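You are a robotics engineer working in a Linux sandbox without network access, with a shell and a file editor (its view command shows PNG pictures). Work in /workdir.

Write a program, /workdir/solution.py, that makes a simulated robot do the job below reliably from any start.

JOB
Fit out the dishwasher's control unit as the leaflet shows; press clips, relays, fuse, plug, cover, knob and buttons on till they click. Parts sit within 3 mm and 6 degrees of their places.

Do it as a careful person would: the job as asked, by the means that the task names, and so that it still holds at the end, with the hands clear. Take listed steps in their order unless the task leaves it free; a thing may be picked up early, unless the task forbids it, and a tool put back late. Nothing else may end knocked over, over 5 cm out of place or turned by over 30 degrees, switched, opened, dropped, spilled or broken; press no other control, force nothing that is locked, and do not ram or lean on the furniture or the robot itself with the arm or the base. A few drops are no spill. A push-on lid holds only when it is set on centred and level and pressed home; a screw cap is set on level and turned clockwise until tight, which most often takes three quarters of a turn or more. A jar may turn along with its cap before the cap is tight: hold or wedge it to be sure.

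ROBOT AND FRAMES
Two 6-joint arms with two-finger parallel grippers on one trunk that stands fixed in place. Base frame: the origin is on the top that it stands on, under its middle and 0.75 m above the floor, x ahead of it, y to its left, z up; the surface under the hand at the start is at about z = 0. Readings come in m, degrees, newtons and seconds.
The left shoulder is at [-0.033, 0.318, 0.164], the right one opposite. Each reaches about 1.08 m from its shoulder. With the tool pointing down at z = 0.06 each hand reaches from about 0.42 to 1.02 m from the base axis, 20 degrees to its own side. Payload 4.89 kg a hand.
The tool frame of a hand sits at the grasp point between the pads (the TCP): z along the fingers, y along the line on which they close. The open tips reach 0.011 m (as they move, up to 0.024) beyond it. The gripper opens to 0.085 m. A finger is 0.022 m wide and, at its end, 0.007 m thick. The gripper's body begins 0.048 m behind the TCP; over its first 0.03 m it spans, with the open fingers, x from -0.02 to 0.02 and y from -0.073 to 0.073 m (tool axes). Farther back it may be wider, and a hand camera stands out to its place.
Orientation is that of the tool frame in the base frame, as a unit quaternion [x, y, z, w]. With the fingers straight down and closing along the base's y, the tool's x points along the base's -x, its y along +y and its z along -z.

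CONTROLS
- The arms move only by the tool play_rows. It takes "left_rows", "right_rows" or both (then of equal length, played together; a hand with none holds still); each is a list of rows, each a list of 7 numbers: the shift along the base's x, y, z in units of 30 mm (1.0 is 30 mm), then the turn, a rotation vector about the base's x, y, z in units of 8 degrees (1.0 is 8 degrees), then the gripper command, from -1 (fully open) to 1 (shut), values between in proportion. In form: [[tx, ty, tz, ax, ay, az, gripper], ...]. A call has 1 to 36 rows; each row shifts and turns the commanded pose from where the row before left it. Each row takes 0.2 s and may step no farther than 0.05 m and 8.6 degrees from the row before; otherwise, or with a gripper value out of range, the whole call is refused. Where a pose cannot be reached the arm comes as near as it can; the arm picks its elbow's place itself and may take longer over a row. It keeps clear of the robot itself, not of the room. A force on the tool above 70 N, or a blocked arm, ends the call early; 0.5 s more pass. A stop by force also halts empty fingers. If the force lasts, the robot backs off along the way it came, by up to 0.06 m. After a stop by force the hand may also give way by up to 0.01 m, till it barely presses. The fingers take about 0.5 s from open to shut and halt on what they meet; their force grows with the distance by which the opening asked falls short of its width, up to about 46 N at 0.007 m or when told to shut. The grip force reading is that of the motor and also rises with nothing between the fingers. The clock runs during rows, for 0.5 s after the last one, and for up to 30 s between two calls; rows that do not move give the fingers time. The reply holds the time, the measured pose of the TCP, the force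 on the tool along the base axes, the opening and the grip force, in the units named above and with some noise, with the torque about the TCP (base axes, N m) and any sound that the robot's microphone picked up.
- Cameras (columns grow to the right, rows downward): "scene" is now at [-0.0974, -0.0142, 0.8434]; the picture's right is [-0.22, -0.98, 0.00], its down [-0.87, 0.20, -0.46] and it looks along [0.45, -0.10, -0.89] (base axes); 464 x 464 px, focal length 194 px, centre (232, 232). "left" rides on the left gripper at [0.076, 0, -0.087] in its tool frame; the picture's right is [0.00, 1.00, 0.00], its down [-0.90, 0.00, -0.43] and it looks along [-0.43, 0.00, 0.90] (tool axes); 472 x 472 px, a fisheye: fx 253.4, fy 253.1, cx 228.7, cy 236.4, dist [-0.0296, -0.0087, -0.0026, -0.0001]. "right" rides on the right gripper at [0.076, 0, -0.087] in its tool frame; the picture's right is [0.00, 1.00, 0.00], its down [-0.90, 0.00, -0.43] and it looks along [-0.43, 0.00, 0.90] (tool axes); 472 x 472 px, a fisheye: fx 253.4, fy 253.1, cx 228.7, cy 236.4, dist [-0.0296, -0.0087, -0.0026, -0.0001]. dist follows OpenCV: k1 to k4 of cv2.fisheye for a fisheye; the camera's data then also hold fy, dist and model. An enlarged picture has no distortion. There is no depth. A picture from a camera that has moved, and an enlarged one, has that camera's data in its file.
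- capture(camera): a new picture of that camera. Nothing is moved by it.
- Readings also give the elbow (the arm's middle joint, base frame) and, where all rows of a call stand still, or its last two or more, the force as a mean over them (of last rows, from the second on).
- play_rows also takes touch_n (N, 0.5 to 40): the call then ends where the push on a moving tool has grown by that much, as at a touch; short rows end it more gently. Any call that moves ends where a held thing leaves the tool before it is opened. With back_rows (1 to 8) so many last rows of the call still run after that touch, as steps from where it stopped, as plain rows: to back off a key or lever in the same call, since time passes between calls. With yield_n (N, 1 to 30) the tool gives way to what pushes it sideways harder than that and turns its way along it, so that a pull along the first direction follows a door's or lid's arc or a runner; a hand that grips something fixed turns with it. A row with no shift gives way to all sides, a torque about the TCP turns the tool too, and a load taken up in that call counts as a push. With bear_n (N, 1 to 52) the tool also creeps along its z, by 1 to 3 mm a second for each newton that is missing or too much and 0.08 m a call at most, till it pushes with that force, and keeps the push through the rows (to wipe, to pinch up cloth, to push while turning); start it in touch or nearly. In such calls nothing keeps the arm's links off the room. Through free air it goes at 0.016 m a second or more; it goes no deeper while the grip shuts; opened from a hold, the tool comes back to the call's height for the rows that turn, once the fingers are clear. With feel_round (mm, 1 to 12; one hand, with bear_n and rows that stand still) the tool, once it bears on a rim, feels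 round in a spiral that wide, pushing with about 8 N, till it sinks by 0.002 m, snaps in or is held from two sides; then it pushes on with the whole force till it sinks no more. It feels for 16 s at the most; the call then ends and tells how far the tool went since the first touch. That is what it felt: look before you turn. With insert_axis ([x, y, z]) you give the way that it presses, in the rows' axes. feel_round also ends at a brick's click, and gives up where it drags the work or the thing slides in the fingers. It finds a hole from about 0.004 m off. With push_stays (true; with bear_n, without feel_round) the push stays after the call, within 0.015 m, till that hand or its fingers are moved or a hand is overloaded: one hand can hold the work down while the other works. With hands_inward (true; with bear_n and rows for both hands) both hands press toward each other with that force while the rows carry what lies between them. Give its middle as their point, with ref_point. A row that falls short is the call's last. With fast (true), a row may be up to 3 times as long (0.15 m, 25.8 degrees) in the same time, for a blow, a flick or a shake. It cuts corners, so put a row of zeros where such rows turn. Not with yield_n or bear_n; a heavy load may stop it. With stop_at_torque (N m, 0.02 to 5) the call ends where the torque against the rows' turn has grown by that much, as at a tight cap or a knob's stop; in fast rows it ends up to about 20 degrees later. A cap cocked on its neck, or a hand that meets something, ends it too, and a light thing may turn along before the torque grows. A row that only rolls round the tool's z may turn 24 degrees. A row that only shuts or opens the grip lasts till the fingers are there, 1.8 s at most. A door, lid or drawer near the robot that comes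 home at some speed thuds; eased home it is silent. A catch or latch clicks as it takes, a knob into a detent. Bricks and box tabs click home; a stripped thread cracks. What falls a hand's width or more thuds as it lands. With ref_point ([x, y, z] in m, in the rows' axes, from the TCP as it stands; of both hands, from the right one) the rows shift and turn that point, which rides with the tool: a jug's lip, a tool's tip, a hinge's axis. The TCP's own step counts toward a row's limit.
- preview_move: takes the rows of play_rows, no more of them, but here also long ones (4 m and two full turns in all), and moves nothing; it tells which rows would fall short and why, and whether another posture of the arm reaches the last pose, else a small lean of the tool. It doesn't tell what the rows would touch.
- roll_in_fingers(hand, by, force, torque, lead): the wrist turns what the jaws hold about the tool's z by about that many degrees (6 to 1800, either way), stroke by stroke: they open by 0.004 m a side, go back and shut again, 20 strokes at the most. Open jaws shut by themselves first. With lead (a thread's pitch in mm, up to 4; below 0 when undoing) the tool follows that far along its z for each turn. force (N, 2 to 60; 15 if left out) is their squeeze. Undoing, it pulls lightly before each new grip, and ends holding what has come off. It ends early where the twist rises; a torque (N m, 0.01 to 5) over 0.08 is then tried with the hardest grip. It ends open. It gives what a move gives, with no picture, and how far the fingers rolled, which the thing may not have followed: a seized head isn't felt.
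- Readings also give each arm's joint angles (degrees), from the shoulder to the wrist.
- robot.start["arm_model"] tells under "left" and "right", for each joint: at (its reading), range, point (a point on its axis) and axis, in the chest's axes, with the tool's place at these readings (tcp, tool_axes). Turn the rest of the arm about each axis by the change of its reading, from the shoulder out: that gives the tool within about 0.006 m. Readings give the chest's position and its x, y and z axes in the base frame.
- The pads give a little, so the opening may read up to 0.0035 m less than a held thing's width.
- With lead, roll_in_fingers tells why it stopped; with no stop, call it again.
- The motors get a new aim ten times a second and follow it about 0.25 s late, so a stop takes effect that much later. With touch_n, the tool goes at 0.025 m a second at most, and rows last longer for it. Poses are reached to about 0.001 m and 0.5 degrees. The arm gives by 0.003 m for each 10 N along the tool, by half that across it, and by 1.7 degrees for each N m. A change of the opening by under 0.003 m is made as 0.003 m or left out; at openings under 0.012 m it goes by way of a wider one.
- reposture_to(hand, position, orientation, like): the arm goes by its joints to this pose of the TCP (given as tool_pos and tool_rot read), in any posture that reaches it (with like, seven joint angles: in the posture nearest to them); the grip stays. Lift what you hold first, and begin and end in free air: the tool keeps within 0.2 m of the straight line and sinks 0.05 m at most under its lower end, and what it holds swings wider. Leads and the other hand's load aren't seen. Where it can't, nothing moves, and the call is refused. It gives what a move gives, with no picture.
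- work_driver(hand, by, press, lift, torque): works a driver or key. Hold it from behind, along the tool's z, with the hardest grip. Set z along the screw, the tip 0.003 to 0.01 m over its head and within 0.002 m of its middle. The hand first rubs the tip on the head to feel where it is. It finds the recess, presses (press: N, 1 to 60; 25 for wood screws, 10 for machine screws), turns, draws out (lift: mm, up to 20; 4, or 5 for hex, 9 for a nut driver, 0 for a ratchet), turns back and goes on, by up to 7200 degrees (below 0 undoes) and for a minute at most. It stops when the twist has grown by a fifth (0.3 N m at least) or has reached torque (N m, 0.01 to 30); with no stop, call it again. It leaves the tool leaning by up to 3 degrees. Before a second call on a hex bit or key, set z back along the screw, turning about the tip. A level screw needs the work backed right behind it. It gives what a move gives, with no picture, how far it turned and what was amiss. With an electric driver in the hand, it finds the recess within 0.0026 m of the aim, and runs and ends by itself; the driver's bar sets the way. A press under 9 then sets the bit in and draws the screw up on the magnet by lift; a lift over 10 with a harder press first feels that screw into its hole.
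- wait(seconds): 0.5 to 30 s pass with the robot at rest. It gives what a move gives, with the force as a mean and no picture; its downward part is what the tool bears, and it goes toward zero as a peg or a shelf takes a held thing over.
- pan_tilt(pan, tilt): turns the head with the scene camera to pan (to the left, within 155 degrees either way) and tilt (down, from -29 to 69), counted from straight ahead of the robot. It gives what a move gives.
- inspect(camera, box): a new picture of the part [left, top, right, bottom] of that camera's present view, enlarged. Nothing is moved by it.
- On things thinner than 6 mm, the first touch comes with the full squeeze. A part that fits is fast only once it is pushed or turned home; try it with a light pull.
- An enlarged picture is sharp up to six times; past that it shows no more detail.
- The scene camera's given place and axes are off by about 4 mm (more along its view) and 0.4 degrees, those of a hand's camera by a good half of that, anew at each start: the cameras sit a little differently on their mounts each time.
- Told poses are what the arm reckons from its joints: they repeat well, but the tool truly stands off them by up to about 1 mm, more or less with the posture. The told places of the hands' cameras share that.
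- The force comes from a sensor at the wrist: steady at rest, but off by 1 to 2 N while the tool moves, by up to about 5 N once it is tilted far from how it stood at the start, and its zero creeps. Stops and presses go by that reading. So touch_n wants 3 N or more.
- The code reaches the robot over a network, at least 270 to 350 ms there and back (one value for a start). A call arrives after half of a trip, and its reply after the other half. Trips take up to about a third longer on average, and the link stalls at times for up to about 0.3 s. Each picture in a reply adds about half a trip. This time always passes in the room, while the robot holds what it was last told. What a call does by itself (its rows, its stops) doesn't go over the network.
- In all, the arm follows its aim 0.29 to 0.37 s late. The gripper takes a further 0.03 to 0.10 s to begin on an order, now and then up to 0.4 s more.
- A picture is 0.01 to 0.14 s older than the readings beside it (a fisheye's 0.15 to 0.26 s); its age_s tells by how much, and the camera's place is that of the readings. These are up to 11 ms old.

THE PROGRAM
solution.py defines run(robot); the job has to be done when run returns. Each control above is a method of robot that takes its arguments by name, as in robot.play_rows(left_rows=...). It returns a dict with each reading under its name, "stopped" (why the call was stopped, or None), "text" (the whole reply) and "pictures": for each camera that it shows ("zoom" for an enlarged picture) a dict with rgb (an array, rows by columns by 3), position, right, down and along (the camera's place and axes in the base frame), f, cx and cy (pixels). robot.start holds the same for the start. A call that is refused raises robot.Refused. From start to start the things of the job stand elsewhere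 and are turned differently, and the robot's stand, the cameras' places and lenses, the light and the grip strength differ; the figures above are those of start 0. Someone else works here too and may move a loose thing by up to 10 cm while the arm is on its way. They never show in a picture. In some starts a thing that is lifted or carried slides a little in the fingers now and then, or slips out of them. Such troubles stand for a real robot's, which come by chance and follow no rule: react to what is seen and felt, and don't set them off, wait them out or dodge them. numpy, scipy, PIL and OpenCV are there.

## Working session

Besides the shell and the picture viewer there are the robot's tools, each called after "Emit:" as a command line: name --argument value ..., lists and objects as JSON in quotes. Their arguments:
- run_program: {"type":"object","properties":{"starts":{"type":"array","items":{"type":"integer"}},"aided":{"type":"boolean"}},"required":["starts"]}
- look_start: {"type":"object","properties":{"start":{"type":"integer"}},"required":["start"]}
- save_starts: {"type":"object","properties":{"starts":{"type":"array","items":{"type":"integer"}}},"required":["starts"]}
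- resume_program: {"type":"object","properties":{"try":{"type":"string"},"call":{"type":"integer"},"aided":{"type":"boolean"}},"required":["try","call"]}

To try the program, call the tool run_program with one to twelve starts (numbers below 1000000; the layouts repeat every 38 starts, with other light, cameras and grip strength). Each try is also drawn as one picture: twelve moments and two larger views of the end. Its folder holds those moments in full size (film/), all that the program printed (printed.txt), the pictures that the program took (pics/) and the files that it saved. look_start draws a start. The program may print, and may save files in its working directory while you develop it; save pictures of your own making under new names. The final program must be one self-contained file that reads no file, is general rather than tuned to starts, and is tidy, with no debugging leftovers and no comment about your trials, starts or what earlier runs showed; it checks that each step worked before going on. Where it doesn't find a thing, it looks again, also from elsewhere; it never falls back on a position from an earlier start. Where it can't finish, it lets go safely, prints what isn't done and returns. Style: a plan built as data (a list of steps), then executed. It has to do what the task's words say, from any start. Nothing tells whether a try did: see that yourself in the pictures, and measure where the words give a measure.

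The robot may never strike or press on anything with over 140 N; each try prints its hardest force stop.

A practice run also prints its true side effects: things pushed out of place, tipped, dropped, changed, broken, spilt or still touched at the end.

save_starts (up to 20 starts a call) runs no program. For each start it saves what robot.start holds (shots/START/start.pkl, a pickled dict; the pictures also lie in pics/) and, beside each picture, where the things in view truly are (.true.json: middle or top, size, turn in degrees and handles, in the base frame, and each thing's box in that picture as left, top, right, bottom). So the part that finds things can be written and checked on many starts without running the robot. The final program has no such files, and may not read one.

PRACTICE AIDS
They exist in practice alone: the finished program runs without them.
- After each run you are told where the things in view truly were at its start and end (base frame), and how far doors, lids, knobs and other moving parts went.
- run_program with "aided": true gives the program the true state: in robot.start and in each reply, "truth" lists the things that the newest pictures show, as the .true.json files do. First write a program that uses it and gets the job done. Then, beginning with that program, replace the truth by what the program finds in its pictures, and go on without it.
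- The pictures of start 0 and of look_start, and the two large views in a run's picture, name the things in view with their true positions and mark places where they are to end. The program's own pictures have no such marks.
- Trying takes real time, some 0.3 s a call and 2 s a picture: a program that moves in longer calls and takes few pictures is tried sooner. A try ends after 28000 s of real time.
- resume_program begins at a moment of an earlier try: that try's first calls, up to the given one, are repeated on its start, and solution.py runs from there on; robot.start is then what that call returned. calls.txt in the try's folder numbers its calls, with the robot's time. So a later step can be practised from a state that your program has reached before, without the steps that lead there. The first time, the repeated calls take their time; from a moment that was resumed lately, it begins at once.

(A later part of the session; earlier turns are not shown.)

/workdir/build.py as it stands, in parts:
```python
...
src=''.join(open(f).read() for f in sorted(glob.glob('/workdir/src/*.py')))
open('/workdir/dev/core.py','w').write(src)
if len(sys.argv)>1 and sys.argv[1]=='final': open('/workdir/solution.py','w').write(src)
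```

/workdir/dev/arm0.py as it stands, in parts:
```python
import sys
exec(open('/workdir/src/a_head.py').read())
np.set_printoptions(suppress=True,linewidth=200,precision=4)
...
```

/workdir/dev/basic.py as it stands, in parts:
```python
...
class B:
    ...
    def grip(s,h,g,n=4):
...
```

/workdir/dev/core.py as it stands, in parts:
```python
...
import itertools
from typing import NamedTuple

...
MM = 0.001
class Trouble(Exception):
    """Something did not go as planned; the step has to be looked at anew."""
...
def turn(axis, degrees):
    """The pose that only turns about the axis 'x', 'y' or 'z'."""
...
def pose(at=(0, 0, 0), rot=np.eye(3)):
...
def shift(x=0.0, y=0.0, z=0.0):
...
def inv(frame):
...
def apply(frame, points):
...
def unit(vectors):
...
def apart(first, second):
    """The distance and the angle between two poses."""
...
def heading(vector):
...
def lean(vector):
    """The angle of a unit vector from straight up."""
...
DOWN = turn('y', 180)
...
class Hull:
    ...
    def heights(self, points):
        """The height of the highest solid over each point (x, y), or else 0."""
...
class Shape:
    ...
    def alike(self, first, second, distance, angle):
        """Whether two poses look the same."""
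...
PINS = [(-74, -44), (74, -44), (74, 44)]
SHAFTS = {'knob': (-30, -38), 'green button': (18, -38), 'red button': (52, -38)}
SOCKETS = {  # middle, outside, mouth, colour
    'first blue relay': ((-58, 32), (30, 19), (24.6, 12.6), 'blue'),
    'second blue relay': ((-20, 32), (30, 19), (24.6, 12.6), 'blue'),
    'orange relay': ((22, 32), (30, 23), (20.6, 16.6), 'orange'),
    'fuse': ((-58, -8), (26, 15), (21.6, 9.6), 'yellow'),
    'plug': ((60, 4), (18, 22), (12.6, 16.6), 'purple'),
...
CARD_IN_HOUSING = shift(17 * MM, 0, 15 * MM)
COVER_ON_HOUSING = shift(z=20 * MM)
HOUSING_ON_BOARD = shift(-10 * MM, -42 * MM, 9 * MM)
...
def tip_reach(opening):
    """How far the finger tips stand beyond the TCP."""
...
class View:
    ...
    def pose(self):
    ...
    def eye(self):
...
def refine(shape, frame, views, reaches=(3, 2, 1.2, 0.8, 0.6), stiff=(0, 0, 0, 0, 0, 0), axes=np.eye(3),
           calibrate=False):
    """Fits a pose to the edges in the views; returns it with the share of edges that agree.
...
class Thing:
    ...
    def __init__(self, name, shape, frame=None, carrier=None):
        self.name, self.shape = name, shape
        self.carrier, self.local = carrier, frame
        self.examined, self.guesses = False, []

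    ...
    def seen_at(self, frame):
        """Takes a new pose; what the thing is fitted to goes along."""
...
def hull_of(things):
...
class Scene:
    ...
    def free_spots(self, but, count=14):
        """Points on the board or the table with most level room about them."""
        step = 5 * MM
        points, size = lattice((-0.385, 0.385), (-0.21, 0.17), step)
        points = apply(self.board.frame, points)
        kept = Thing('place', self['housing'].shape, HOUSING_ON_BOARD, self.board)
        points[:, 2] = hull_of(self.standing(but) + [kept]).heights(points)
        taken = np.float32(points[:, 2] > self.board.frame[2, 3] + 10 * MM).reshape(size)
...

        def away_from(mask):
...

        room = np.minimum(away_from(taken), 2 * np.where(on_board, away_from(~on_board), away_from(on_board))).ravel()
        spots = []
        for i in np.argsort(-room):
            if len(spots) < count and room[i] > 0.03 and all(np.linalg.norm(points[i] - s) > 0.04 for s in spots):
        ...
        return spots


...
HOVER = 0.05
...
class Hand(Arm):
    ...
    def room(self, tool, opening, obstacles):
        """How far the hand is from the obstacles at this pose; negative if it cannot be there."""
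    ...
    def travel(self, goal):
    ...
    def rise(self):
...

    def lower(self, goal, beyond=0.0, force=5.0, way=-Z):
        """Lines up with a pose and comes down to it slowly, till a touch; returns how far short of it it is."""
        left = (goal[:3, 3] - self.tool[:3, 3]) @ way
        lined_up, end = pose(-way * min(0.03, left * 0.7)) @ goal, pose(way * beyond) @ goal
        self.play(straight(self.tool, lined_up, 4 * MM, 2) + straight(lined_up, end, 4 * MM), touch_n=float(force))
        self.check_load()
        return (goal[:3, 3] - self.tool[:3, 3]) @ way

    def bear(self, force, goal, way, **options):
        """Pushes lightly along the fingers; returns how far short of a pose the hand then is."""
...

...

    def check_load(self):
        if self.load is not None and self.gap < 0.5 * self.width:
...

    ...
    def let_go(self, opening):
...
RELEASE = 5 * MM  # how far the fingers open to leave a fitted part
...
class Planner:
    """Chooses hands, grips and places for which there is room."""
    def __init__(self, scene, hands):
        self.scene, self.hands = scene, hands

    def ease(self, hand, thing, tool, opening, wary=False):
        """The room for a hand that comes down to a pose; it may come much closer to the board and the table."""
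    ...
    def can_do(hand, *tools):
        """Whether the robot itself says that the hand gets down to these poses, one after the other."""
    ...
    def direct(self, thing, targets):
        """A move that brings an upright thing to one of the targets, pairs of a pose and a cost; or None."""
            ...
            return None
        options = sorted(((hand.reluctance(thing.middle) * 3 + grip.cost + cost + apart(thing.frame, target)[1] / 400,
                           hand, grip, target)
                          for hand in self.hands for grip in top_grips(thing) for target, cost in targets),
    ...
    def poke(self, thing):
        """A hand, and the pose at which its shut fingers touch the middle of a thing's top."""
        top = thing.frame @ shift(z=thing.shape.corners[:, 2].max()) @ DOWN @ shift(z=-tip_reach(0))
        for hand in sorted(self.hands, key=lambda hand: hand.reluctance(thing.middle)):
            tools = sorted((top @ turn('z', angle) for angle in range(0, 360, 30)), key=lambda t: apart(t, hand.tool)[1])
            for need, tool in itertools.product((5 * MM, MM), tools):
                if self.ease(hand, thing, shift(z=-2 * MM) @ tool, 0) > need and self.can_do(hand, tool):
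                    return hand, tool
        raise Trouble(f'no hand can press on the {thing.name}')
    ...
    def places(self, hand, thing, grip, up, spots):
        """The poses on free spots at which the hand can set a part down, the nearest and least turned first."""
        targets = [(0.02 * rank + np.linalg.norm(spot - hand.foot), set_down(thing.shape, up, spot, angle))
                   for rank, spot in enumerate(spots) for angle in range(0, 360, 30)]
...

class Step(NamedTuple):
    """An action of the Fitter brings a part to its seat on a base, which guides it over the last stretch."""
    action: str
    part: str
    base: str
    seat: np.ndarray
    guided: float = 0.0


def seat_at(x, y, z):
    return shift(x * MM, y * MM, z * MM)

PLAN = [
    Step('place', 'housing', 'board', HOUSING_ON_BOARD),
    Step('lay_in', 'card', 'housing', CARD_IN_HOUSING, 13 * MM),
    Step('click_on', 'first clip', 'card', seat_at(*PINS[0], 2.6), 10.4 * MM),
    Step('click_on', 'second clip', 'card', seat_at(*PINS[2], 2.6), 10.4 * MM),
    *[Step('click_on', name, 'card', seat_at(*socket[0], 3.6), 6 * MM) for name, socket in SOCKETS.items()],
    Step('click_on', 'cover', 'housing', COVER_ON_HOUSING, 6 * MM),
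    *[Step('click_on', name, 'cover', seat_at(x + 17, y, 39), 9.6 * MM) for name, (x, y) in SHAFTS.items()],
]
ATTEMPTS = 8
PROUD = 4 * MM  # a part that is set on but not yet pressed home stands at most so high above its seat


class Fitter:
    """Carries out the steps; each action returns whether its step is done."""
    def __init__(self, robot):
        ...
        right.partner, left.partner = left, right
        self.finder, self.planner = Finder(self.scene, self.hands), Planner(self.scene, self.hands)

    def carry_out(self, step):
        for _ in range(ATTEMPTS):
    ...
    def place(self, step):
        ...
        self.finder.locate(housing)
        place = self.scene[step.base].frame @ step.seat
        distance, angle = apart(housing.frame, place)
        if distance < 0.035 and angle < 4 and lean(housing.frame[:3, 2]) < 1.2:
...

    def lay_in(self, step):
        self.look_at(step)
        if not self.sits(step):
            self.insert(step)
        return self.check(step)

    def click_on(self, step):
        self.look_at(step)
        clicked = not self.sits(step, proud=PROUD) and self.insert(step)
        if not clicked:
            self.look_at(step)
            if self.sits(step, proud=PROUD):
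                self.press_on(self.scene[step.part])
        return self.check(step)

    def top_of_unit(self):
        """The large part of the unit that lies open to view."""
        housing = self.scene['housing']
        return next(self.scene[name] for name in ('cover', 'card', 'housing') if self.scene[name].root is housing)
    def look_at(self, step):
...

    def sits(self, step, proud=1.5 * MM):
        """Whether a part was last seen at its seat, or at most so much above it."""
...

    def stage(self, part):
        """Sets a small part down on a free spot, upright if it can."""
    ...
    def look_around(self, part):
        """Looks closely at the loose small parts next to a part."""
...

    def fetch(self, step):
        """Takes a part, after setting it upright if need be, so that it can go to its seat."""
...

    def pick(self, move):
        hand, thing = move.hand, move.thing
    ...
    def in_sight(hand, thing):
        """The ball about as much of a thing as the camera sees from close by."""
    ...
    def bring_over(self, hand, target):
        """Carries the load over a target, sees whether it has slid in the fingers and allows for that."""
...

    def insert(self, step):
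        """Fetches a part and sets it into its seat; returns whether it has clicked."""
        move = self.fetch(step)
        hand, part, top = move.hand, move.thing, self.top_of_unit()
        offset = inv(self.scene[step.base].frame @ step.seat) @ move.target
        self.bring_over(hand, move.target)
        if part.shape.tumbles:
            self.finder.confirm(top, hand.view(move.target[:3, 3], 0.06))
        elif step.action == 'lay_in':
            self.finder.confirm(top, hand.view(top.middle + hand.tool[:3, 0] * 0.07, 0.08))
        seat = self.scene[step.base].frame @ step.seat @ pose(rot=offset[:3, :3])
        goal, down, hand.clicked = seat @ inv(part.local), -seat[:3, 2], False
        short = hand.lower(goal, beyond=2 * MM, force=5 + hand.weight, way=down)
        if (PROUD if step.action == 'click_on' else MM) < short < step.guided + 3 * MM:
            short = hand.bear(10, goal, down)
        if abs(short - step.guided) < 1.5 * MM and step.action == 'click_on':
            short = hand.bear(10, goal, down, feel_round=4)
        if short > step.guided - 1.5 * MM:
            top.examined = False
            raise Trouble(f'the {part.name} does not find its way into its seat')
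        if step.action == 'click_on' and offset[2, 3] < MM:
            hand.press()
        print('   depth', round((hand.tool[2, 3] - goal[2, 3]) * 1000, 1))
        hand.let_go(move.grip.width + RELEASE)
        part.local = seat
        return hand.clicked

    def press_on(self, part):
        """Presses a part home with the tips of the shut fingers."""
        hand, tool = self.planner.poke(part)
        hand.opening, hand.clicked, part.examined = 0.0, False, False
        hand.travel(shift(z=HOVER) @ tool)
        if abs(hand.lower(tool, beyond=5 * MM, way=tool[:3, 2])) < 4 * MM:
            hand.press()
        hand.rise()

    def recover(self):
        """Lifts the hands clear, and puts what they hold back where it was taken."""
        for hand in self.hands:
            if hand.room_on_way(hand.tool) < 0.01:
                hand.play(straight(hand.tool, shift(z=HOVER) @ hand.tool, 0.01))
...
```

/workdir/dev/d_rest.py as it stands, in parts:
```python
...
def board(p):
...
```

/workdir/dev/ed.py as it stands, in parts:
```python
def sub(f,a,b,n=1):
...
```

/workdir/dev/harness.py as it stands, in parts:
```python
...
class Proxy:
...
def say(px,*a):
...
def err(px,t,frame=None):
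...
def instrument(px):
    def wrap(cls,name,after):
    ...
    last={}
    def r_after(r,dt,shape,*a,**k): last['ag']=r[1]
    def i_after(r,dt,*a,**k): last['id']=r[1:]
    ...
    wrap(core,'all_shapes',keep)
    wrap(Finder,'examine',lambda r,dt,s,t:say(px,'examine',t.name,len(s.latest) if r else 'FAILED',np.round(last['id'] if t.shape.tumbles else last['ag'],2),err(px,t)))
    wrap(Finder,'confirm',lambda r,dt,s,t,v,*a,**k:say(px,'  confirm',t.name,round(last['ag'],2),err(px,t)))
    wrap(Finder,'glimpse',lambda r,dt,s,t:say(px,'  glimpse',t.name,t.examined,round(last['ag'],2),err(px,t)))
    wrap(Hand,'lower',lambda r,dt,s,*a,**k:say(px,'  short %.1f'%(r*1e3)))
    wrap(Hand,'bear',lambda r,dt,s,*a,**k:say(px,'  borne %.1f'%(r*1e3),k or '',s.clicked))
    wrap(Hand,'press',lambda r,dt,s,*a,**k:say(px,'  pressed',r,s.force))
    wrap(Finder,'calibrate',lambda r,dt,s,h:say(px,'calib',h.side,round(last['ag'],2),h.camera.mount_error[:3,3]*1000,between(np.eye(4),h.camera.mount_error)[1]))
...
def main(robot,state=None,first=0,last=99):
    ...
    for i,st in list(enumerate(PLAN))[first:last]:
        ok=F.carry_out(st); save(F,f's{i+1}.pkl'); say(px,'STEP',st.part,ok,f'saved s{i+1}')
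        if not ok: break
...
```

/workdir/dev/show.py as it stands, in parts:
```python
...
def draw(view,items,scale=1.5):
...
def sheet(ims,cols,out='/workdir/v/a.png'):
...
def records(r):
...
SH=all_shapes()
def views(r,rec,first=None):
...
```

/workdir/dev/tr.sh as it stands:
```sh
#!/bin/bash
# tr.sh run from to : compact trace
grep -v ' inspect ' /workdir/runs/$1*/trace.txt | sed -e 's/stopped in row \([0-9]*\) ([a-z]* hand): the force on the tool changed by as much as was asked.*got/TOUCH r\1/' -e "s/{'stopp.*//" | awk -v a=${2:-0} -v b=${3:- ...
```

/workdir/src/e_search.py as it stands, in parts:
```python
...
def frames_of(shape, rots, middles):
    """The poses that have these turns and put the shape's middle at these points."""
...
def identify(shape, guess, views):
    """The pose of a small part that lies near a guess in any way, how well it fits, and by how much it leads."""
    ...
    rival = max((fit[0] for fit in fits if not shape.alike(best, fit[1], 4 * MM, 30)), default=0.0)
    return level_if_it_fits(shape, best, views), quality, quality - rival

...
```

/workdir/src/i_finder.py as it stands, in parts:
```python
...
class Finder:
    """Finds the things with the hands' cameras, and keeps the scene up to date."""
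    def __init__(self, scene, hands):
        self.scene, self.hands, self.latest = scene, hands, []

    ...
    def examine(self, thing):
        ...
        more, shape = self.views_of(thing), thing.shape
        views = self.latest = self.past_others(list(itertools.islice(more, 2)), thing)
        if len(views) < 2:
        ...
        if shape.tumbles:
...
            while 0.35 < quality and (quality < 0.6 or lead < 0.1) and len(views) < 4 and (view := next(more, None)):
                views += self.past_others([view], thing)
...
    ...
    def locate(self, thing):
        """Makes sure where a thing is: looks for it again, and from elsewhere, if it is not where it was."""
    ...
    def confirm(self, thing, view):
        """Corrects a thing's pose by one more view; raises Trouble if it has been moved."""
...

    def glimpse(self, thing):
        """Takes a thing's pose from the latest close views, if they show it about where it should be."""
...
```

```bash
cd /workdir && cat > /tmp/e2.py <<'EOF'
import sys; sys.path.insert(0,'/workdir/dev')
from ed import sub
s=open('/workdir/src/h_hand.py').read()
a=s.index('    def bear('); b=s.index('    def check_load')
s=s[:a]+'''    def bear(self, force):
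        """Pushes along the fingers and gives way sideways, so that nothing jams."""
        self.move([self.tool] * 5, bear_n=force, yield_n=2)

    def press(self):
        """Presses harder and harder till it clicks, then eases off."""
        for force in (20, 36, 52, 52):
            if not self.clicked:
                self.bear(force)
        self.bear(2)

'''+s[b:]
open('/workdir/src/h_hand.py','w').write(s)

sub('src/g_scene.py','''        self.examined, self.guesses = False, []''','''        self.examined, self.clicked, self.guesses = False, False, []''')
sub('src/g_scene.py','''        spots = []
        for i in''','''        for arm in self.fixtures:
            room[np.linalg.norm((points - arm.middle)[:, :2], axis=1) < 0.32] *= 0.5
        spots = []
        for i in''')
sub('src/j_planner.py',"0.02 * rank + np.linalg.norm(spot - hand.foot)","0.02 * rank + np.linalg.norm(spot - thing.middle) / 2")

s=open('/workdir/src/i_finder.py').read()
a=s.index('    def glimpse(')
s=s[:a].rstrip()+'\n'
open('/workdir/src/i_finder.py','w').write(s)
sub('src/i_finder.py','self.scene, self.hands, self.latest = scene, hands, []','self.scene, self.hands = scene, hands')
sub('src/i_finder.py','views = self.latest = self.past','views = self.past')
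sub('src/i_finder.py','''                frame, quality, lead = identify(shape, thing.frame, views)
        else:''','''                frame, quality, lead = identify(shape, thing.frame, views)
            frame = at_rest(shape, frame, views, hull_of([self.scene.board]))
        else:''')
s=open('/workdir/src/e_search.py').read()
a=s.index('    return level_if_it_fits')
s=s[:a]+'''    return best, quality, quality - rival


def at_rest(shape, frame, views, ground):
    """The nearest pose in which a small part rests on a face, on the ground, unless the views speak against it."""
    up, middle = frame[2, :3], apply(frame, shape.middle)[None]
    if shape.is_round:
        face = np.sign(up[2]) * Z if abs(up[2]) > 0.7 else unit(up * [1, 1, 0])
    else:
        face = np.sign(up) * np.eye(3)[np.argmax(np.abs(up))]
    rot = Rotation.align_vectors([Z], [frame[:3, :3] @ face])[0].as_matrix() @ frame[:3, :3]
    level = frames_of(shape, rot[None], middle)[0]
    gap = apply(level, shape.corners)[:, 2].min() - ground.heights(middle)[0]
    touches = abs(gap) < 3.2 * MM
    level, agree = refine(shape, shift(z=-gap * touches) @ level, views, (1.6, 1.2, 0.8, 0.6), (0, 0, touches, 1, 1, 0))
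    return level if up @ face > 0.98 and agree > refine(shape, frame, views, (1.2, 0.8, 0.6))[1] - 0.07 else frame
'''
open('/workdir/src/e_search.py','w').write(s)

s=open('/workdir/src/k_job.py').read()
def cut(a,b,new):
    global s
    i=s.index(a); j=s.index(b,i); s=s[:i]+new+s[j:]
cut('class Step(','def seat_at','''class Step(NamedTuple):
    """An action of the Fitter brings a part to its seat on a base. It may be let go so far above the seat."""
    action: str
    part: str
    base: str
    seat: np.ndarray
    loose: float = 0.0


''')
cut('PLAN = [','class Fitter','''PLAN = [
    Step('place', 'housing', 'board', HOUSING_ON_BOARD),
    Step('lay_in', 'card', 'housing', CARD_IN_HOUSING, 11.5 * MM),
    Step('click_on', 'first clip', 'card', seat_at(*PINS[0], 3.2), 6 * MM),
    Step('click_on', 'second clip', 'card', seat_at(*PINS[2], 3.2), 6 * MM),
    *[Step('click_on', name, 'card', seat_at(*socket[0], 3.6), 7.5 * MM) for name, socket in SOCKETS.items()],
    Step('click_on', 'cover', 'housing', COVER_ON_HOUSING, 7.5 * MM),
    *[Step('click_on', name, 'cover', seat_at(x + 17, y, 39), 7.5 * MM) for name, (x, y) in SHAFTS.items()],
]
ATTEMPTS = 8


''')
cut('    def lay_in(','    def top_of_unit','''    def lay_in(self, step):
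        """Lays a part in its seat."""
        self.look_at(step)
        if not self.sits(step):
            self.insert(step)
        return self.check(step)

    def click_on(self, step):
        """Sets a part on its seat and presses it home. If that was in vain before, it is set on anew."""
        part = self.scene[step.part]
        self.look_at(step)
        if not self.sits(step, step.loose) or self.presses[part] % 2 and not self.sits(step):
            self.insert(step)
        if not (part.clicked and self.sits(step)):
            self.press_on(step)
        return (part.clicked or self.presses[part] > 2) and self.check(step)

''')
cut('    def sits(','    def stage(','''    def seat(self, step):
        return self.scene[step.base].frame @ step.seat

    def sits(self, step, proud=0.0):
        """Whether a part was last seen or felt at its seat, or at most so much above it."""
        part = self.scene[step.part]
        offset = inv(self.seat(step)) @ part.frame
        print('   offset', np.round(offset[:3, 3] * 1000, 1), round(lean(offset[:3, 2]), 1))
        above = shift(z=np.clip(offset[2, 3], 0, proud))
        if part.shape.tumbles:
            return part.shape.alike(offset, above, 2.6 * MM, 5 + proud / (2 * MM))
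        return (abs(offset[2, 3] - above[2, 3]) < 1.8 * MM and lean(offset[:3, 2]) < 1 + proud / (3 * MM)
                and part.shape.alike(offset, above, 0.008, 4))

    def check(self, step):
        """Looks whether a part sits; from then on it belongs to the unit."""
        part, top = self.scene[step.part], self.top_of_unit()
        self.finder.locate(part)
        if not self.sits(step):
            top.examined = part.examined = False
            return False
        seen = part.frame
        part.carrier, part.local = self.scene[step.base], step.seat
        if not part.shape.tumbles:
            part.seen_at(seen)
        return True

''')
cut('    def fetch(','    def pick(','''    def targets(self, step):
        """The poses in which a part may come to its seat, with costs: rather as it was laid out than turned."""
        part, seat = self.scene[step.part], self.seat(step)
        laid_out = heading((inv(self.scene.board.frame) @ part.frame)[:3, 0])
        if not part.shape.tumbles:
            return [(seat, 0)]
        if not part.shape.is_round:
            return [(seat @ turn('z', 180 * round(laid_out / 180) + angle), angle / 60) for angle in (0, 180)]
        return [(seat @ turn('z', laid_out + angle) @ shift(z=short * MM), short / 4 + (angle != 0) + abs(angle) / 400)
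                for angle in range(-150, 181, 30) for short in (0, 2)]

    def fetch(self, step):
        """Takes a part, after setting it upright if need be, so that it can go to its seat."""
        part = self.scene[step.part]
        for _ in range(6):
            self.look_at(step)
            self.look_around(part)
            move = self.planner.direct(part, self.targets(step))
            if move is not None:
                self.pick(move)
                return move
            if not part.shape.tumbles:
                break
            self.stage(part)
        raise Trouble(f'no hand can bring the {part.name} to its seat')

''')
cut('    def insert(','    def recover(','''    def insert(self, step):
        """Fetches a part and sets it into its seat, as far as it goes with a light push."""
        move = self.fetch(step)
        hand, part, top = move.hand, move.thing, self.top_of_unit()
        turned = pose(rot=(inv(self.seat(step)) @ move.target)[:3, :3])
        self.bring_over(hand, move.target)
        if part.shape.tumbles:
            self.finder.confirm(top, hand.view(move.target[:3, 3], 0.06))
        elif step.action == 'lay_in':
            self.finder.confirm(top, hand.view(top.middle + hand.tool[:3, 0] * 0.07, 0.08))
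        goal, hand.clicked = self.seat(step) @ turned @ inv(part.local), False
        if 2.5 * MM < hand.lower(goal, beyond=2 * MM, force=5 + hand.weight) < step.loose + 6 * MM:
            hand.bear(9)
        print('   depth', round((hand.tool[2, 3] - goal[2, 3]) * 1000, 1))
        if hand.tool[2, 3] - goal[2, 3] > step.loose:
            top.examined = False
            raise Trouble(f'the {part.name} does not find its way into its seat')
        hand.let_go(move.grip.width + RELEASE)
        part.clicked = hand.clicked

    def press_on(self, step):
        """Presses a part with the tips of the shut fingers, if it stands right; feels and sees where it ends."""
        part, top = self.scene[step.part], self.top_of_unit()
        if not part.shape.tumbles:
            self.finder.locate(part)
        hand, poke = self.planner.poke(part)
        hand.opening = 0.0
        hand.travel(shift(z=HOVER) @ part.frame @ poke)
        if part.shape.tumbles:
            self.finder.confirm(part, hand.view(*self.in_sight(hand, part)))
        part.examined = top.examined = False
        if not self.sits(step, step.loose):
            raise Trouble(f'the {part.name} does not stand right on its seat')
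        tool, hand.clicked = pose((part.frame @ poke)[:3, 3], hand.tool[:3, :3]), False
        if abs(hand.lower(tool, beyond=5 * MM)) > 4 * MM:
            raise Trouble(f'the fingers did not meet the {part.name} where it was seen')
        self.presses[part] += 1
        hand.press()
        part.clicked = part.clicked or hand.clicked
        part.seen_at(shift(z=hand.tool[2, 3] - tool[2, 3]) @ part.frame)
        hand.rise()
        if part.shape.tumbles:
            view = hand.view(part.middle, 0.06)
            for thing in (top, part):
                self.finder.confirm(thing, view)
                thing.examined = True

''')
s=s.replace("        self.finder, self.planner = Finder(self.scene, self.hands), Planner(self.scene, self.hands)\n","        self.finder, self.planner = Finder(self.scene, self.hands), Planner(self.scene, self.hands)\n        self.presses = Counter()\n")
s=s.replace("        place = self.scene[step.base].frame @ step.seat\n","        place = self.seat(step)\n")
open('/workdir/src/k_job.py','w').write(s)
sub('src/a_head.py','from typing','from collections import Counter\nfrom typing')
sub('src/j_planner.py','''        """A hand, and the pose at which its shut fingers touch the middle of a thing's top."""
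        top = thing.frame @ shift(z=thing.shape.corners[:, 2].max()) @ DOWN @ shift(z=-tip_reach(0))
''','''        """A hand, and the pose in a thing's frame at which its shut fingers touch the middle of its top."""
        top = shift(*apply(thing.frame, Z * thing.shape.corners[:, 2].max())) @ turn('z', heading(thing.frame[:3, 0]))
        top = top @ DOWN @ shift(z=-tip_reach(0))
''')
sub('src/j_planner.py','''                if self.ease(hand, thing, shift(z=-2 * MM) @ tool, 0) > need and self.can_do(hand, tool):
                    return hand, tool''','''                if self.ease(hand, thing, shift(z=-4 * MM) @ tool, 0) > need and self.can_do(hand, tool):
                    return hand, inv(thing.frame) @ tool''')
sub('src/j_planner.py',"grip.cost + cost + apart(thing.frame, target)[1] / 400,\n                           hand, grip, target)","grip.cost + cost, hand, grip, target)")
sub('src/h_hand.py','''    def lower(self, goal, beyond=0.0, force=5.0, way=-Z):''','''    def lower(self, goal, beyond=0.0, force=5.0):''')
sub('src/h_hand.py','''        left = (goal[:3, 3] - self.tool[:3, 3]) @ way
        lined_up, end = pose(-way * min(0.03, left * 0.7)) @ goal, pose(way * beyond) @ goal
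''','''        lined_up, end = shift(z=min(0.03, (self.tool[2, 3] - goal[2, 3]) * 0.7)) @ goal, shift(z=-beyond) @ goal
''')
sub('src/h_hand.py','''        return (goal[:3, 3] - self.tool[:3, 3]) @ way
''','''        return self.tool[2, 3] - goal[2, 3]
''')
sub('dev/harness.py',"len(s.latest) if r else 'FAILED'","last['nv'] if r else 'FAILED'")
sub('dev/harness.py',"def r_after(r,dt,shape,*a,**k): last['ag']=r[1]","def r_after(r,dt,shape,*a,**k): last['ag']=r[1]; last['nv']=len(a[1])")
sub('dev/harness.py',"""    wrap(Finder,'glimpse',lambda r,dt,s,t:say(px,'  glimpse',t.name,t.examined,round(last['ag'],2),err(px,t)))\n""","")
sub('dev/harness.py',"""    wrap(Hand,'bear',lambda r,dt,s,*a,**k:say(px,'  borne %.1f'%(r*1e3),k or '',s.clicked))\n""","")
sub('dev/harness.py',"say(px,'  pressed',r,s.force)","say(px,'  pressed',s.clicked)")
sub('dev/harness.py',"say(px,'STEP',st.part,ok,f'saved s{i+1}')","say(px,'STEP',st.part,ok,f'saved s{i+1}',time.strftime('%H:%M:%S'),'cpu%.0f'%time.process_time())")
EOF
python /tmp/e2.py && python build.py && python -m pyflakes dev/core.py 2>&1 | head; sed -n 223,226p runs/016_start0/calls.txt; cat > solution.py <<'EOF'
import sys; sys.path.insert(0,'/workdir/dev')
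from harness import *
def run(robot): main(robot,'/workdir/runs/016_start0/s5.pkl',5)
EOF
```

```text
python3.13: No module named pyflakes
223 373.8 s preview_move
224 376.8 s play_rows
225 377.1 s inspect
226 377.8 s preview_move
```

Emit:
resume_program --try "016_start0" --call 225 --aided true

```text
start 0: the program ran to its end; ended at 1412 s after 539 calls; force stops 0; side effects: none; picture: runs/022_start0/film.png
truly, at the start (base frame, m): control housing middle [0.268, -0.12, 0.028], turned -90.0 degrees; circuit card middle [0.263, 0.145, 0.044], turned 93.0 degrees; white clip middle [0.356, -0.372, 0.016], turned 59.0 degrees; white clip middle [0.434, -0.37, 0.007], turned -37.0 degrees; blue relay middle [0.413, 0.189, 0.018], turned 73.0 degrees; blue relay middle [0.469, -0.082, 0.009], turned -68.0 degrees; orange relay middle [0.452, -0.188, 0.011], turned 105.0 degrees; fuse middle [0.471, -0.008, 0.007], turned 65.0 degrees; coding plug middle [0.385, -0.128, 0.023], turned -90.0 degrees; control cover middle [0.268, -0.375, 0.036], turned -90.0 degrees; program knob middle [0.385, -0.21, 0.019], turned -90.0 degrees; green button middle [0.385, -0.28, 0.017], turned -90.0 degrees; red button middle [0.452, -0.312, 0.008], turned -47.0 degrees; teal napkin middle [0.42, -0.605, 0.019], its own corners [[0.491, -0.613, 0.002], [0.465, -0.687, 0.001], [0.424, -0.636, 0.049], [0.442, -0.522, 0.001]], 26% lying open; control unit leaflet middle [0.62, -0.128, 0.133], turned -88.0 degrees; control unit parts board middle [0.31, -0.13, 0.009], turned -90.0 degrees
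truly, at the end (base frame, m): control housing middle [0.269, -0.119, 0.028], turned -90.0 degrees; circuit card middle [0.268, -0.136, 0.051], turned -90.0 degrees; blue relay middle [0.3, -0.116, 0.042], turned 91.0 degrees; orange relay middle [0.3, -0.158, 0.043], turned 90.0 degrees; fuse middle [0.26, -0.078, 0.04], turned 91.0 degrees; coding plug middle [0.272, -0.196, 0.039], turned -90.0 degrees; control cover middle [0.269, -0.119, 0.056], turned -90.0 degrees; program knob middle [0.23, -0.106, 0.078], turned -85.0 degrees; green button middle [0.23, -0.154, 0.075], turned -88.0 degrees; red button middle [0.231, -0.188, 0.076], turned 2.0 degrees; teal napkin middle [0.42, -0.605, 0.019], its own corners [[0.491, -0.613, 0.002], [0.465, -0.687, 0.001], [0.424, -0.636, 0.049], [0.442, -0.522, 0.001]], 26% lying open; green shorts middle [0.502, 0.379, 0.031], its own corners (two of the hem, then the upper outer ends) [[0.542, 0.425, 0.001], [0.436, 0.406, 0.001], [0.424, 0.394, 0.034], [0.499, 0.484, 0.002]], the middle of its top edge [0.422, 0.344, 0.057], 22% lying open

[396]   short 0.0
[407] examine red button 3 [0.77 0.29] err[0.9, -1.3, -0.0] lean90/90 yaw60/60.0
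[408]   move r red button w18 o32 lean 25>65 up0 to [ 380. -405.    9.] 0.1s
[412]   confirm red button 0.82 err[0.8, -0.9, -0.0] lean90/90 yaw60/60.0
[413]   short 0.2
   grip [0.4 0.2 0.5] [-0.1 -0.1 -0.2] 0.73
[419]   short 1.5
[427] examine red button 2 [0.95 0.24] err[-0.6, -0.2, -0.5] lean180/180 yaw6/-3.0
[431]   move r red button w18 o32 lean 25>65 up90 to [ 384. -399.   18.] 0.4s
[434]   confirm red button 0.92 err[-0.3, -0.3, -0.5] lean180/180 yaw10/-3.0
[435]   short 0.5
   grip [ 0.   0.2 -0.1] [0.1 0.2 0. ] 0.88
[441]   short 0.4
[449] examine red button 2 [0.96 0.4 ] err[-0.2, -0.5, -0.0] lean90/90 yaw-30/-30.0
[450]   move r red button w18 o32 lean 25>65 up0 to [ 380. -405.    9.] 0.1s
[453]   confirm red button 0.96 err[0.0, -0.8, -0.0] lean90/90 yaw-30/-30.0
[454]   short 0.3
   grip [-0.7 -0.1 -0.4] [  0.1 -10.7   0.4] 0.69
[460]   short 12.8
red button: something is in the way
[483]   short 0.2
[491] examine cover 2 0.8 err[-0.8, -0.6, -0.7] lean0/0 yaw-90/-90.0
[497] examine red button 2 [0.96 0.46] err[-0.4, -0.0, -0.0] lean90/90 yaw-29/-29.0
   offset [207.8 149.4 -49.5] 89.8
[498]   move r red button w18 o32 lean 25>65 up0 to [ 380. -415.    9.] 0.1s
[501]   confirm red button 0.96 err[-0.2, -0.3, -0.1] lean90/90 yaw-29/-29.0
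[502]   short -0.3
   grip [-0.4  0.6 -0.1] [-0.6  0.4 -1.1] 0.91
[508]   short 1.0
[516] examine red button 2 [0.96 0.96] err[-0.9, -0.3, -0.5] lean0/0 yaw-38/2.0
[517]   move r red button w18 o32 lean 0>0 up0 to [ 230. -189.   68.] 0.2s
[520]   confirm red button 0.91 err[-0.8, -0.3, -0.5] lean0/0 yaw-39/2.0
[521]   short -0.4
   grip [-0.2 -0.1  0.2] [0.2 0.2 0. ] 0.81
[527]   confirm cover 0.93 err[-0.6, -0.8, 0.3] lean0/0 yaw-90/-90.0
[528]   short 5.9
   depth -0.7
red button: no hand can press on the red button
[537] examine red button 2 [0.94 0.94] err[-0.6, -0.4, -0.1] lean0/0 yaw-38/2.0
   offset [-0.4  0.1 -0.6] 0.1
red button: no hand can press on the red button
   offset [-0.4  0.1 -0.6] 0.1
red button: no hand can press on the red button
   offset [-0.4  0.1 -0.6] 0.1
red button: no hand can press on the red button
   offset [-0.4  0.1 -0.6] 0.1
red button: no hand can press on the red button
   offset [-0.4  0.1 -0.6] 0.1
red button: no hand can press on the red button
   offset [-0.4  0.1 -0.6] 0.1
red button: no hand can press on the red button
[537] STEP red button False saved s13 17:25:12 cpu70
```

```bash
cd /workdir && grep -v -e '  confirm' -e '   grip' runs/022_start0/printed.txt | cut -c1-130 | head -135
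```

```text
[8] examine second blue relay 2 [0.77 0.22] err[-1.9, -0.1, -0.5] lean90/90 yaw73/73.0
   offset [-309.6   99.2   -9.7] 90.0
[9]   move l second blue relay w28 o42 lean 40>50 up0 to [163. 115.   0.] 0.2s
[13]   short -0.8
[19]   short 0.2
[27] examine second blue relay 2 [0.93 0.57] err[-1.4, 0.1, -0.0] lean0/0 yaw-90/90.0
[28]   move l second blue relay w17 o31 lean 0>0 up0 to [ 299. -117.   27.] 0.1s
[32]   short -0.0
[39]   short 4.2
   depth 4.1
   offset [2.1 0.4 4.2] 0.0
[49]   short 0.4
[52]   pressed True
   offset [ 0.1 -0.2  0.5] 0.1
[54] STEP second blue relay True saved s6 17:05:35 cpu6
[60] examine orange relay 2 [0.94 0.28] err[-0.1, 0.1, -0.5] lean90/90 yaw105/105.0
   offset [ 33.2 137.4 -16. ] 90.0
[61]   move r orange relay w28 o42 lean 0>0 up90 to [ 381. -377.   19.] 0.9s
orange relay: the orange relay is not where it was
[70] examine orange relay FAILED [0.12 0.01] err[-8.1, -89.9, -0.5] lean90/90 yaw105/106.0
[96] examine orange relay 2 [0.94 0.33] err[-0.9, -0.9, -0.5] lean90/90 yaw106/106.0
[102] examine card 2 0.81 err[-0.5, 0.2, -0.5] lean0/0 yaw-90/-90.0
   offset [-55.8 144.6 -16.7] 90.0
[103]   move r orange relay w28 o42 lean 0>0 up90 to [150. 102.  10.] 0.9s
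[107]   short 0.3
[113]   short 0.2
[123] examine orange relay 2 [0.91 0.21] err[-1.6, 0.0, -0.5] lean90/90 yaw121/120.0
[125]   move l orange relay w28 o42 lean 30>60 up0 to [164. 109.   0.] 0.1s
[129]   short -0.7
[135]   short 0.5
[143] examine orange relay 2 [0.92 0.28] err[-1.3, 0.0, -0.5] lean0/0 yaw150/150.0
[144]   move l orange relay w21 o35 lean 0>0 up0 to [ 299. -159.   27.] 0.1s
[149]   short 0.1
[157]   short 4.8
   depth 4.4
   offset [0.6 0.4 4.4] 0.1
[167]   short -0.1
[170]   pressed True
   offset [ 0.  -0.2  0.4] 0.3
[172] STEP orange relay True saved s7 17:09:55 cpu31
[178] examine fuse 2 [0.92 0.27] err[-0.7, -0.1, -0.5] lean90/90 yaw65/65.0
   offset [-75.8 199.6 -21. ] 89.8
[179]   move r fuse w24 o38 lean 0>0 up90 to [153. 116.   7.] 0.6s
[183]   short 0.7
[189]   short -0.5
[199] examine fuse 2 [0.83 0.35] err[-1.5, -0.3, -0.5] lean90/90 yaw60/60.0
[201]   move l fuse w24 o38 lean 25>65 up0 to [164. 109.   0.] 0.1s
[206]   short 0.0
[212]   short 0.2
[220] examine fuse 2 [0.88 0.41] err[-1.7, 0.1, -0.5] lean0/0 yaw150/150.0
[221]   move l fuse w13 o27 lean 0>0 up0 to [259. -79.  28.] 0.1s
[226]   short 0.0
[234]   short 4.4
   depth 4.4
   offset [1.4 0.5 4.4] 0.6
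[244]   short -0.1
[246]   pressed True
   offset [-0.2 -0.3  0.6] 0.5
[248] STEP fuse True saved s8 17:12:52 cpu38
[254] examine plug 2 [0.92 0.43] err[-0.2, -0.0, 0.0] lean0/0 yaw-90/-90.0
   offset [-69.2 113.  -15.9] 0.1
[255]   move r plug w16 o30 lean 0>0 up0 to [ 272. -197.   27.] 0.1s
[259]   short 0.4
[266]   short 4.6
   depth 3.8
   offset [-0.7  0.2  3.8] 0.1
[274]   short 0.5
[277]   pressed True
   offset [0.1 0.2 0.6] 0.2
[279] STEP plug True saved s9 17:14:23 cpu40
[285] examine cover 2 0.78 err[-0.3, 0.3, -0.5] lean0/0 yaw-90/-90.0
   offset [255.1   0.2 -19.4] 0.3
[286]   move r cover w28 o42 lean 0>0 up0 to [ 267. -119.   28.] 0.0s
[290]   short -0.6
[296]   short 2.5
   depth 1.9
[305] examine cover 2 0.8 err[0.1, -0.3, -0.2] lean0/0 yaw-90/-90.0
   offset [-0.2  0.7  2.3] 0.2
[309]   short 0.4
[311]   pressed True
[318] examine cover 2 0.88 err[0.2, -0.8, -0.8] lean0/0 yaw-90/-90.0
   offset [0.4 0.7 0.7] 0.1
[318] STEP cover True saved s10 17:15:52 cpu41
[324] examine knob 2 [0.79 0.79] err[-0.0, 0.0, -0.0] lean0/0 yaw-18/-90.0
   offset [103.1 154.9 -58.9] 0.0
[325]   move r knob w32 o46 lean 0>0 up0 to [ 230. -107.   68.] 0.2s
[329]   short -0.6
[336]   short 7.0
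   depth 1.1
   offset [ 0.3 -0.6  1. ] 0.2
[344]   short -0.0
[347]   pressed True
   offset [ 0.4 -0.8  0.3] 0.4
[349] STEP knob True saved s11 17:17:12 cpu43
[355] examine green button 2 [0.98 0.98] err[-0.1, 0.1, -0.5] lean0/0 yaw155/-90.0
   offset [124.9 154.7 -58.9] 0.2
[356]   move r green button w18 o32 lean 0>0 up0 to [ 230. -155.   67.] 0.3s
[360]   short -0.1
[367]   short 2.1
   depth 2.1
   offset [-1.   0.4  2. ] 0.4
[374]   short -1.0
[377]   pressed True
   offset [-0.2 -0.3 -0. ] 0.5
[379] STEP green button True saved s12 17:18:27 cpu45
[385] examine red button 2 [0.95 0.24] err[0.1, -0.4, -0.5] lean180/180 yaw-3/-47.0
   offset [123.9 222.3 -51.8] 179.6
[386]   move r red button w18 o32 lean 25>65 up90 to [ 376. -339.   18.] 0.3s
[390]   short -0.6
[396]   short 0.0
[407] examine red button 3 [0.77 0.29] err[0.9, -1.3, -0.0] lean90/90 yaw60/60.0
[408]   move r red button w18 o32 lean 25>65 up0 to [ 380. -405.    9.] 0.1s
[413]   short 0.2
[419]   short 1.5
[427] examine red button 2 [0.95 0.24] err[-0.6, -0.2, -0.5] lean180/180 yaw6/-3.0
[431]   move r red button w18 o32 lean 25>65 up90 to [ 384. -399.   18.] 0.4s
[435]   short 0.5
[441]   short 0.4
[449] examine red button 2 [0.96 0.4 ] err[-0.2, -0.5, -0.0] lean90/90 yaw-30/-30.0
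[450]   move r red button w18 o32 lean 25>65 up0 to [ 380. -405.    9.] 0.1s
[454]   short 0.3
[460]   short 12.8
red button: something is in the way
[483]   short 0.2
[491] examine cover 2 0.8 err[-0.8, -0.6, -0.7] lean0/0 yaw-90/-90.0
[497] examine red button 2 [0.96 0.46] err[-0.4, -0.0, -0.0] lean90/90 yaw-29/-29.0
   offset [207.8 149.4 -49.5] 89.8
[498]   move r red button w18 o32 lean 25>65 up0 to [ 380. -415.    9.] 0.1s
[502]   short -0.3
[508]   short 1.0
[516] examine red button 2 [0.96 0.96] err[-0.9, -0.3, -0.5] lean0/0 yaw-38/2.0
[517]   move r red button w18 o32 lean 0>0 up0 to [ 230. -189.   68.] 0.2s
[521]   short -0.4
[528]   short 5.9
   depth -0.7
```

View /workdir/runs/022_start0/film.png

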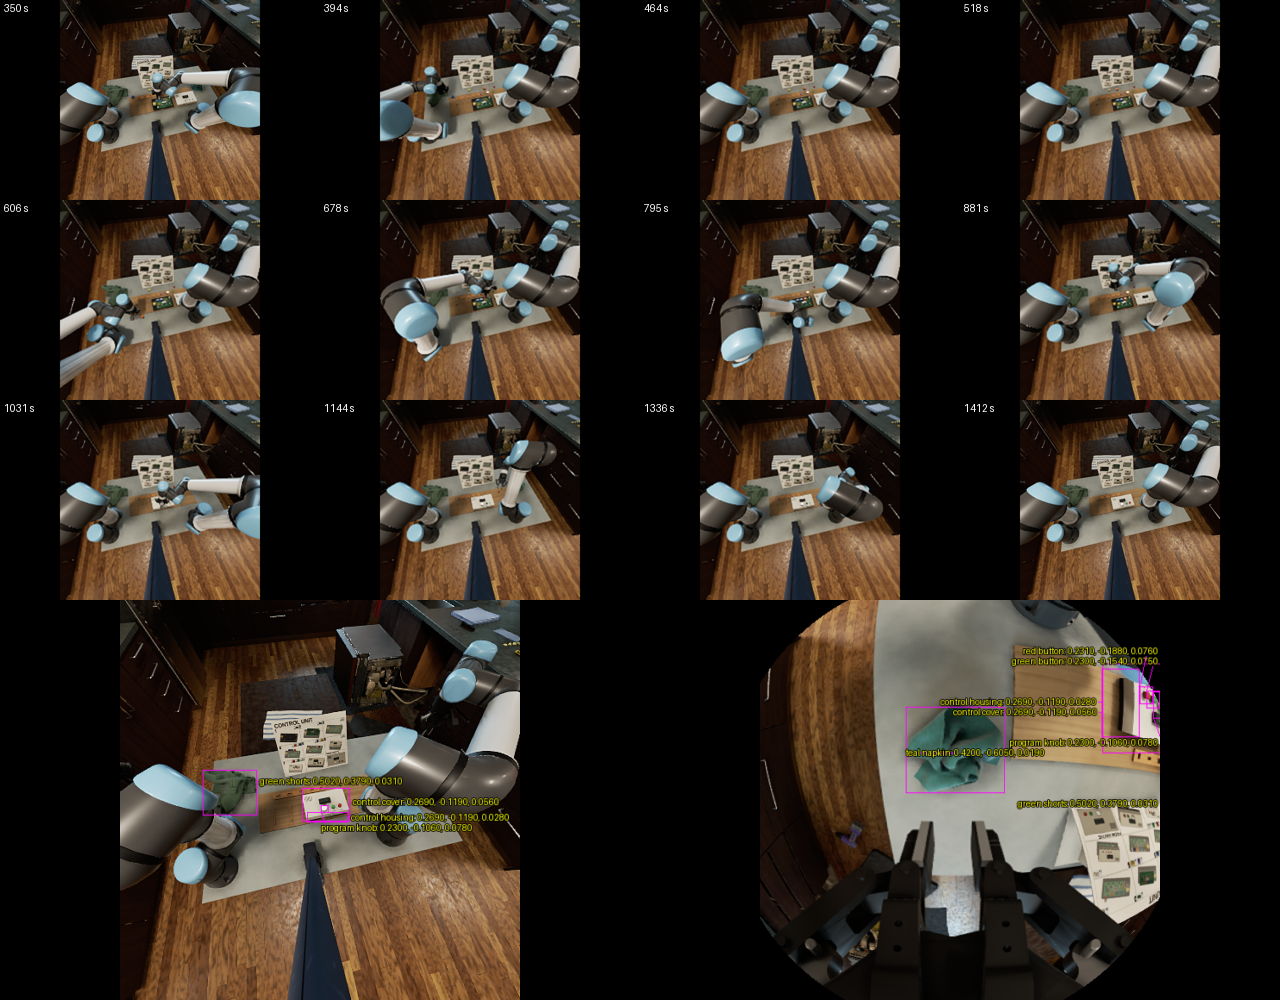

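```bash
cd /workdir && bash dev/tr.sh 022 388 399 150;  bash dev/tr.sh 022 412 421 150; bash dev/tr.sh 022 453 461 150; cat > /tmp/s1.py <<'EOF'
import sys; sys.path.insert(0,'/workdir/dev')
from show import *
R=records('022')
ims=[]
for i,r in enumerate(R):
    if r['name']=='red button' and (395<=r['n']<=418 or 445<=r['n']<=460) and (r['kind']=='identify' or len(r['views'])==1):
        print(i,r['kind'],r['n'],np.round(r['res'][1:],2),np.round(r['res'][0][:3,2],2),np.round(r['prior'][:3,2],2))
        if r['n']!=404:
          for v in views('022',r,1): ims.append(draw(v,[(SH[r['name']],r['res'][0])],1.4)[150:510,150:510])
sheet(ims[:12],4)
EOF
python /tmp/s1.py
```

```text
388 t1120.6 r n24  p[459.1, -301.2, 78.5] f[-0.7, -0.4, -0.4] g32.0  
#   confirm red button 0.94 err[0.1, -0.3, -0.5] lean180/180 yaw-0/-47.0
390 t1124.9 r n14 {'touch_n': 5.0} p[458.4, -300.9, 27.7] f[-0.6, -0.6, -0.1] g32.0  
#   short -0.6
391 t1126.7 r n3  p[458.4, -300.9, 27.7] f[-0.7, -0.8, -0.5] g17.6  
392 t1128.7 r n5  p[458.4, -300.8, 77.8] f[-0.4, -0.6, -0.7] g17.6  
394 t1134.9 r n24  p[386.5, -344.8, 81.3] f[-3.4, -0.4, -0.3] g17.6  
396 t1139.4 r n15 {'touch_n': 4.6} p[387.2, -345.3, 31.0] f[-3.2, -0.1, 0.9] g17.6 TOUCH r15"}
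#   short 0.0
397 t1141.2 r n3  p[387.2, -345.3, 30.9] f[-3.3, -0.3, -0.2] g32.4  
398 t1143.2 r n5  p[387.2, -345.4, 81.4] f[-3.3, -0.3, -0.6] g32.4  
413 t1174.4 r n13 {'touch_n': 5.0} p[381.2, -346.0, 37.5] f[-1.2, -0.1, 0.6] g32.4  
#   short 0.2
414 t1176.2 r n3  p[381.2, -346.0, 37.5] f[-1.2, -0.3, 1.1] g17.6  
415 t1178.2 r n5  p[381.2, -346.3, 87.5] f[-1.3, -0.2, 0.2] g17.6  
417 t1184.4 r n24  p[383.6, -385.8, 81.2] f[-1.4, -0.6, -2.2] g17.6  
419 t1188.8 r n15 {'touch_n': 4.4} p[384.0, -386.2, 32.3] f[-1.4, -1.2, -0.8] g17.6 TOUCH r15"}
#   short 1.5
420 t1190.6 r n3  p[384.0, -386.2, 32.3] f[-1.1, -0.9, -2.0] g32.4  
421 t1192.6 r n5  p[383.8, -385.8, 82.5] f[-1.1, -0.9, -2.4] g32.4  
454 t1250.0 r n14 {'touch_n': 5.0} p[369.7, -416.2, 37.6] f[0.9, 0.0, 1.5] g32.4  
#   short 0.3
455 t1251.8 r n3  p[369.8, -416.2, 37.6] f[1.1, 0.2, 1.6] g17.6  
456 t1253.8 r n5  p[369.6, -416.1, 88.0] f[0.8, 0.4, 0.9] g17.6  
458 t1259.5 r n22  p[387.7, -387.3, 80.7] f[-2.1, -1.1, -1.9] g17.6  
460 t1263.4 r n15 {'touch_n': 4.6} p[389.4, -384.6, 40.2] f[-2.3, -0.9, -2.6] g17.6 TOUCH r13"}
#   short 12.8
95 refine 395 [0.87] [-0.86  0.5  -0.  ] [-0.87  0.5  -0.  ]
96 identify 404 [0.53 0.07] [0.21 0.08 0.97] [-0.87  0.5  -0.  ]
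97 identify 407 [0.77 0.29] [ 0.87 -0.5  -0.01] [-0.87  0.5  -0.  ]
100 refine 412 [0.82] [ 0.87 -0.5   0.  ] [ 0.87 -0.5  -0.  ]
101 refine 418 [0.73] [ 0.01 -0.    1.  ] [ 0.01 -0.    1.  ]
107 identify 449 [0.96 0.4 ] [-0.5  -0.87 -0.  ] [-0.5  -0.87  0.  ]
110 refine 453 [0.96] [-0.5  -0.87  0.  ] [-0.5  -0.87 -0.  ]
111 refine 459 [0.69] [-0.08 -0.17  0.98] [ 0.   -0.01  1.  ]
```

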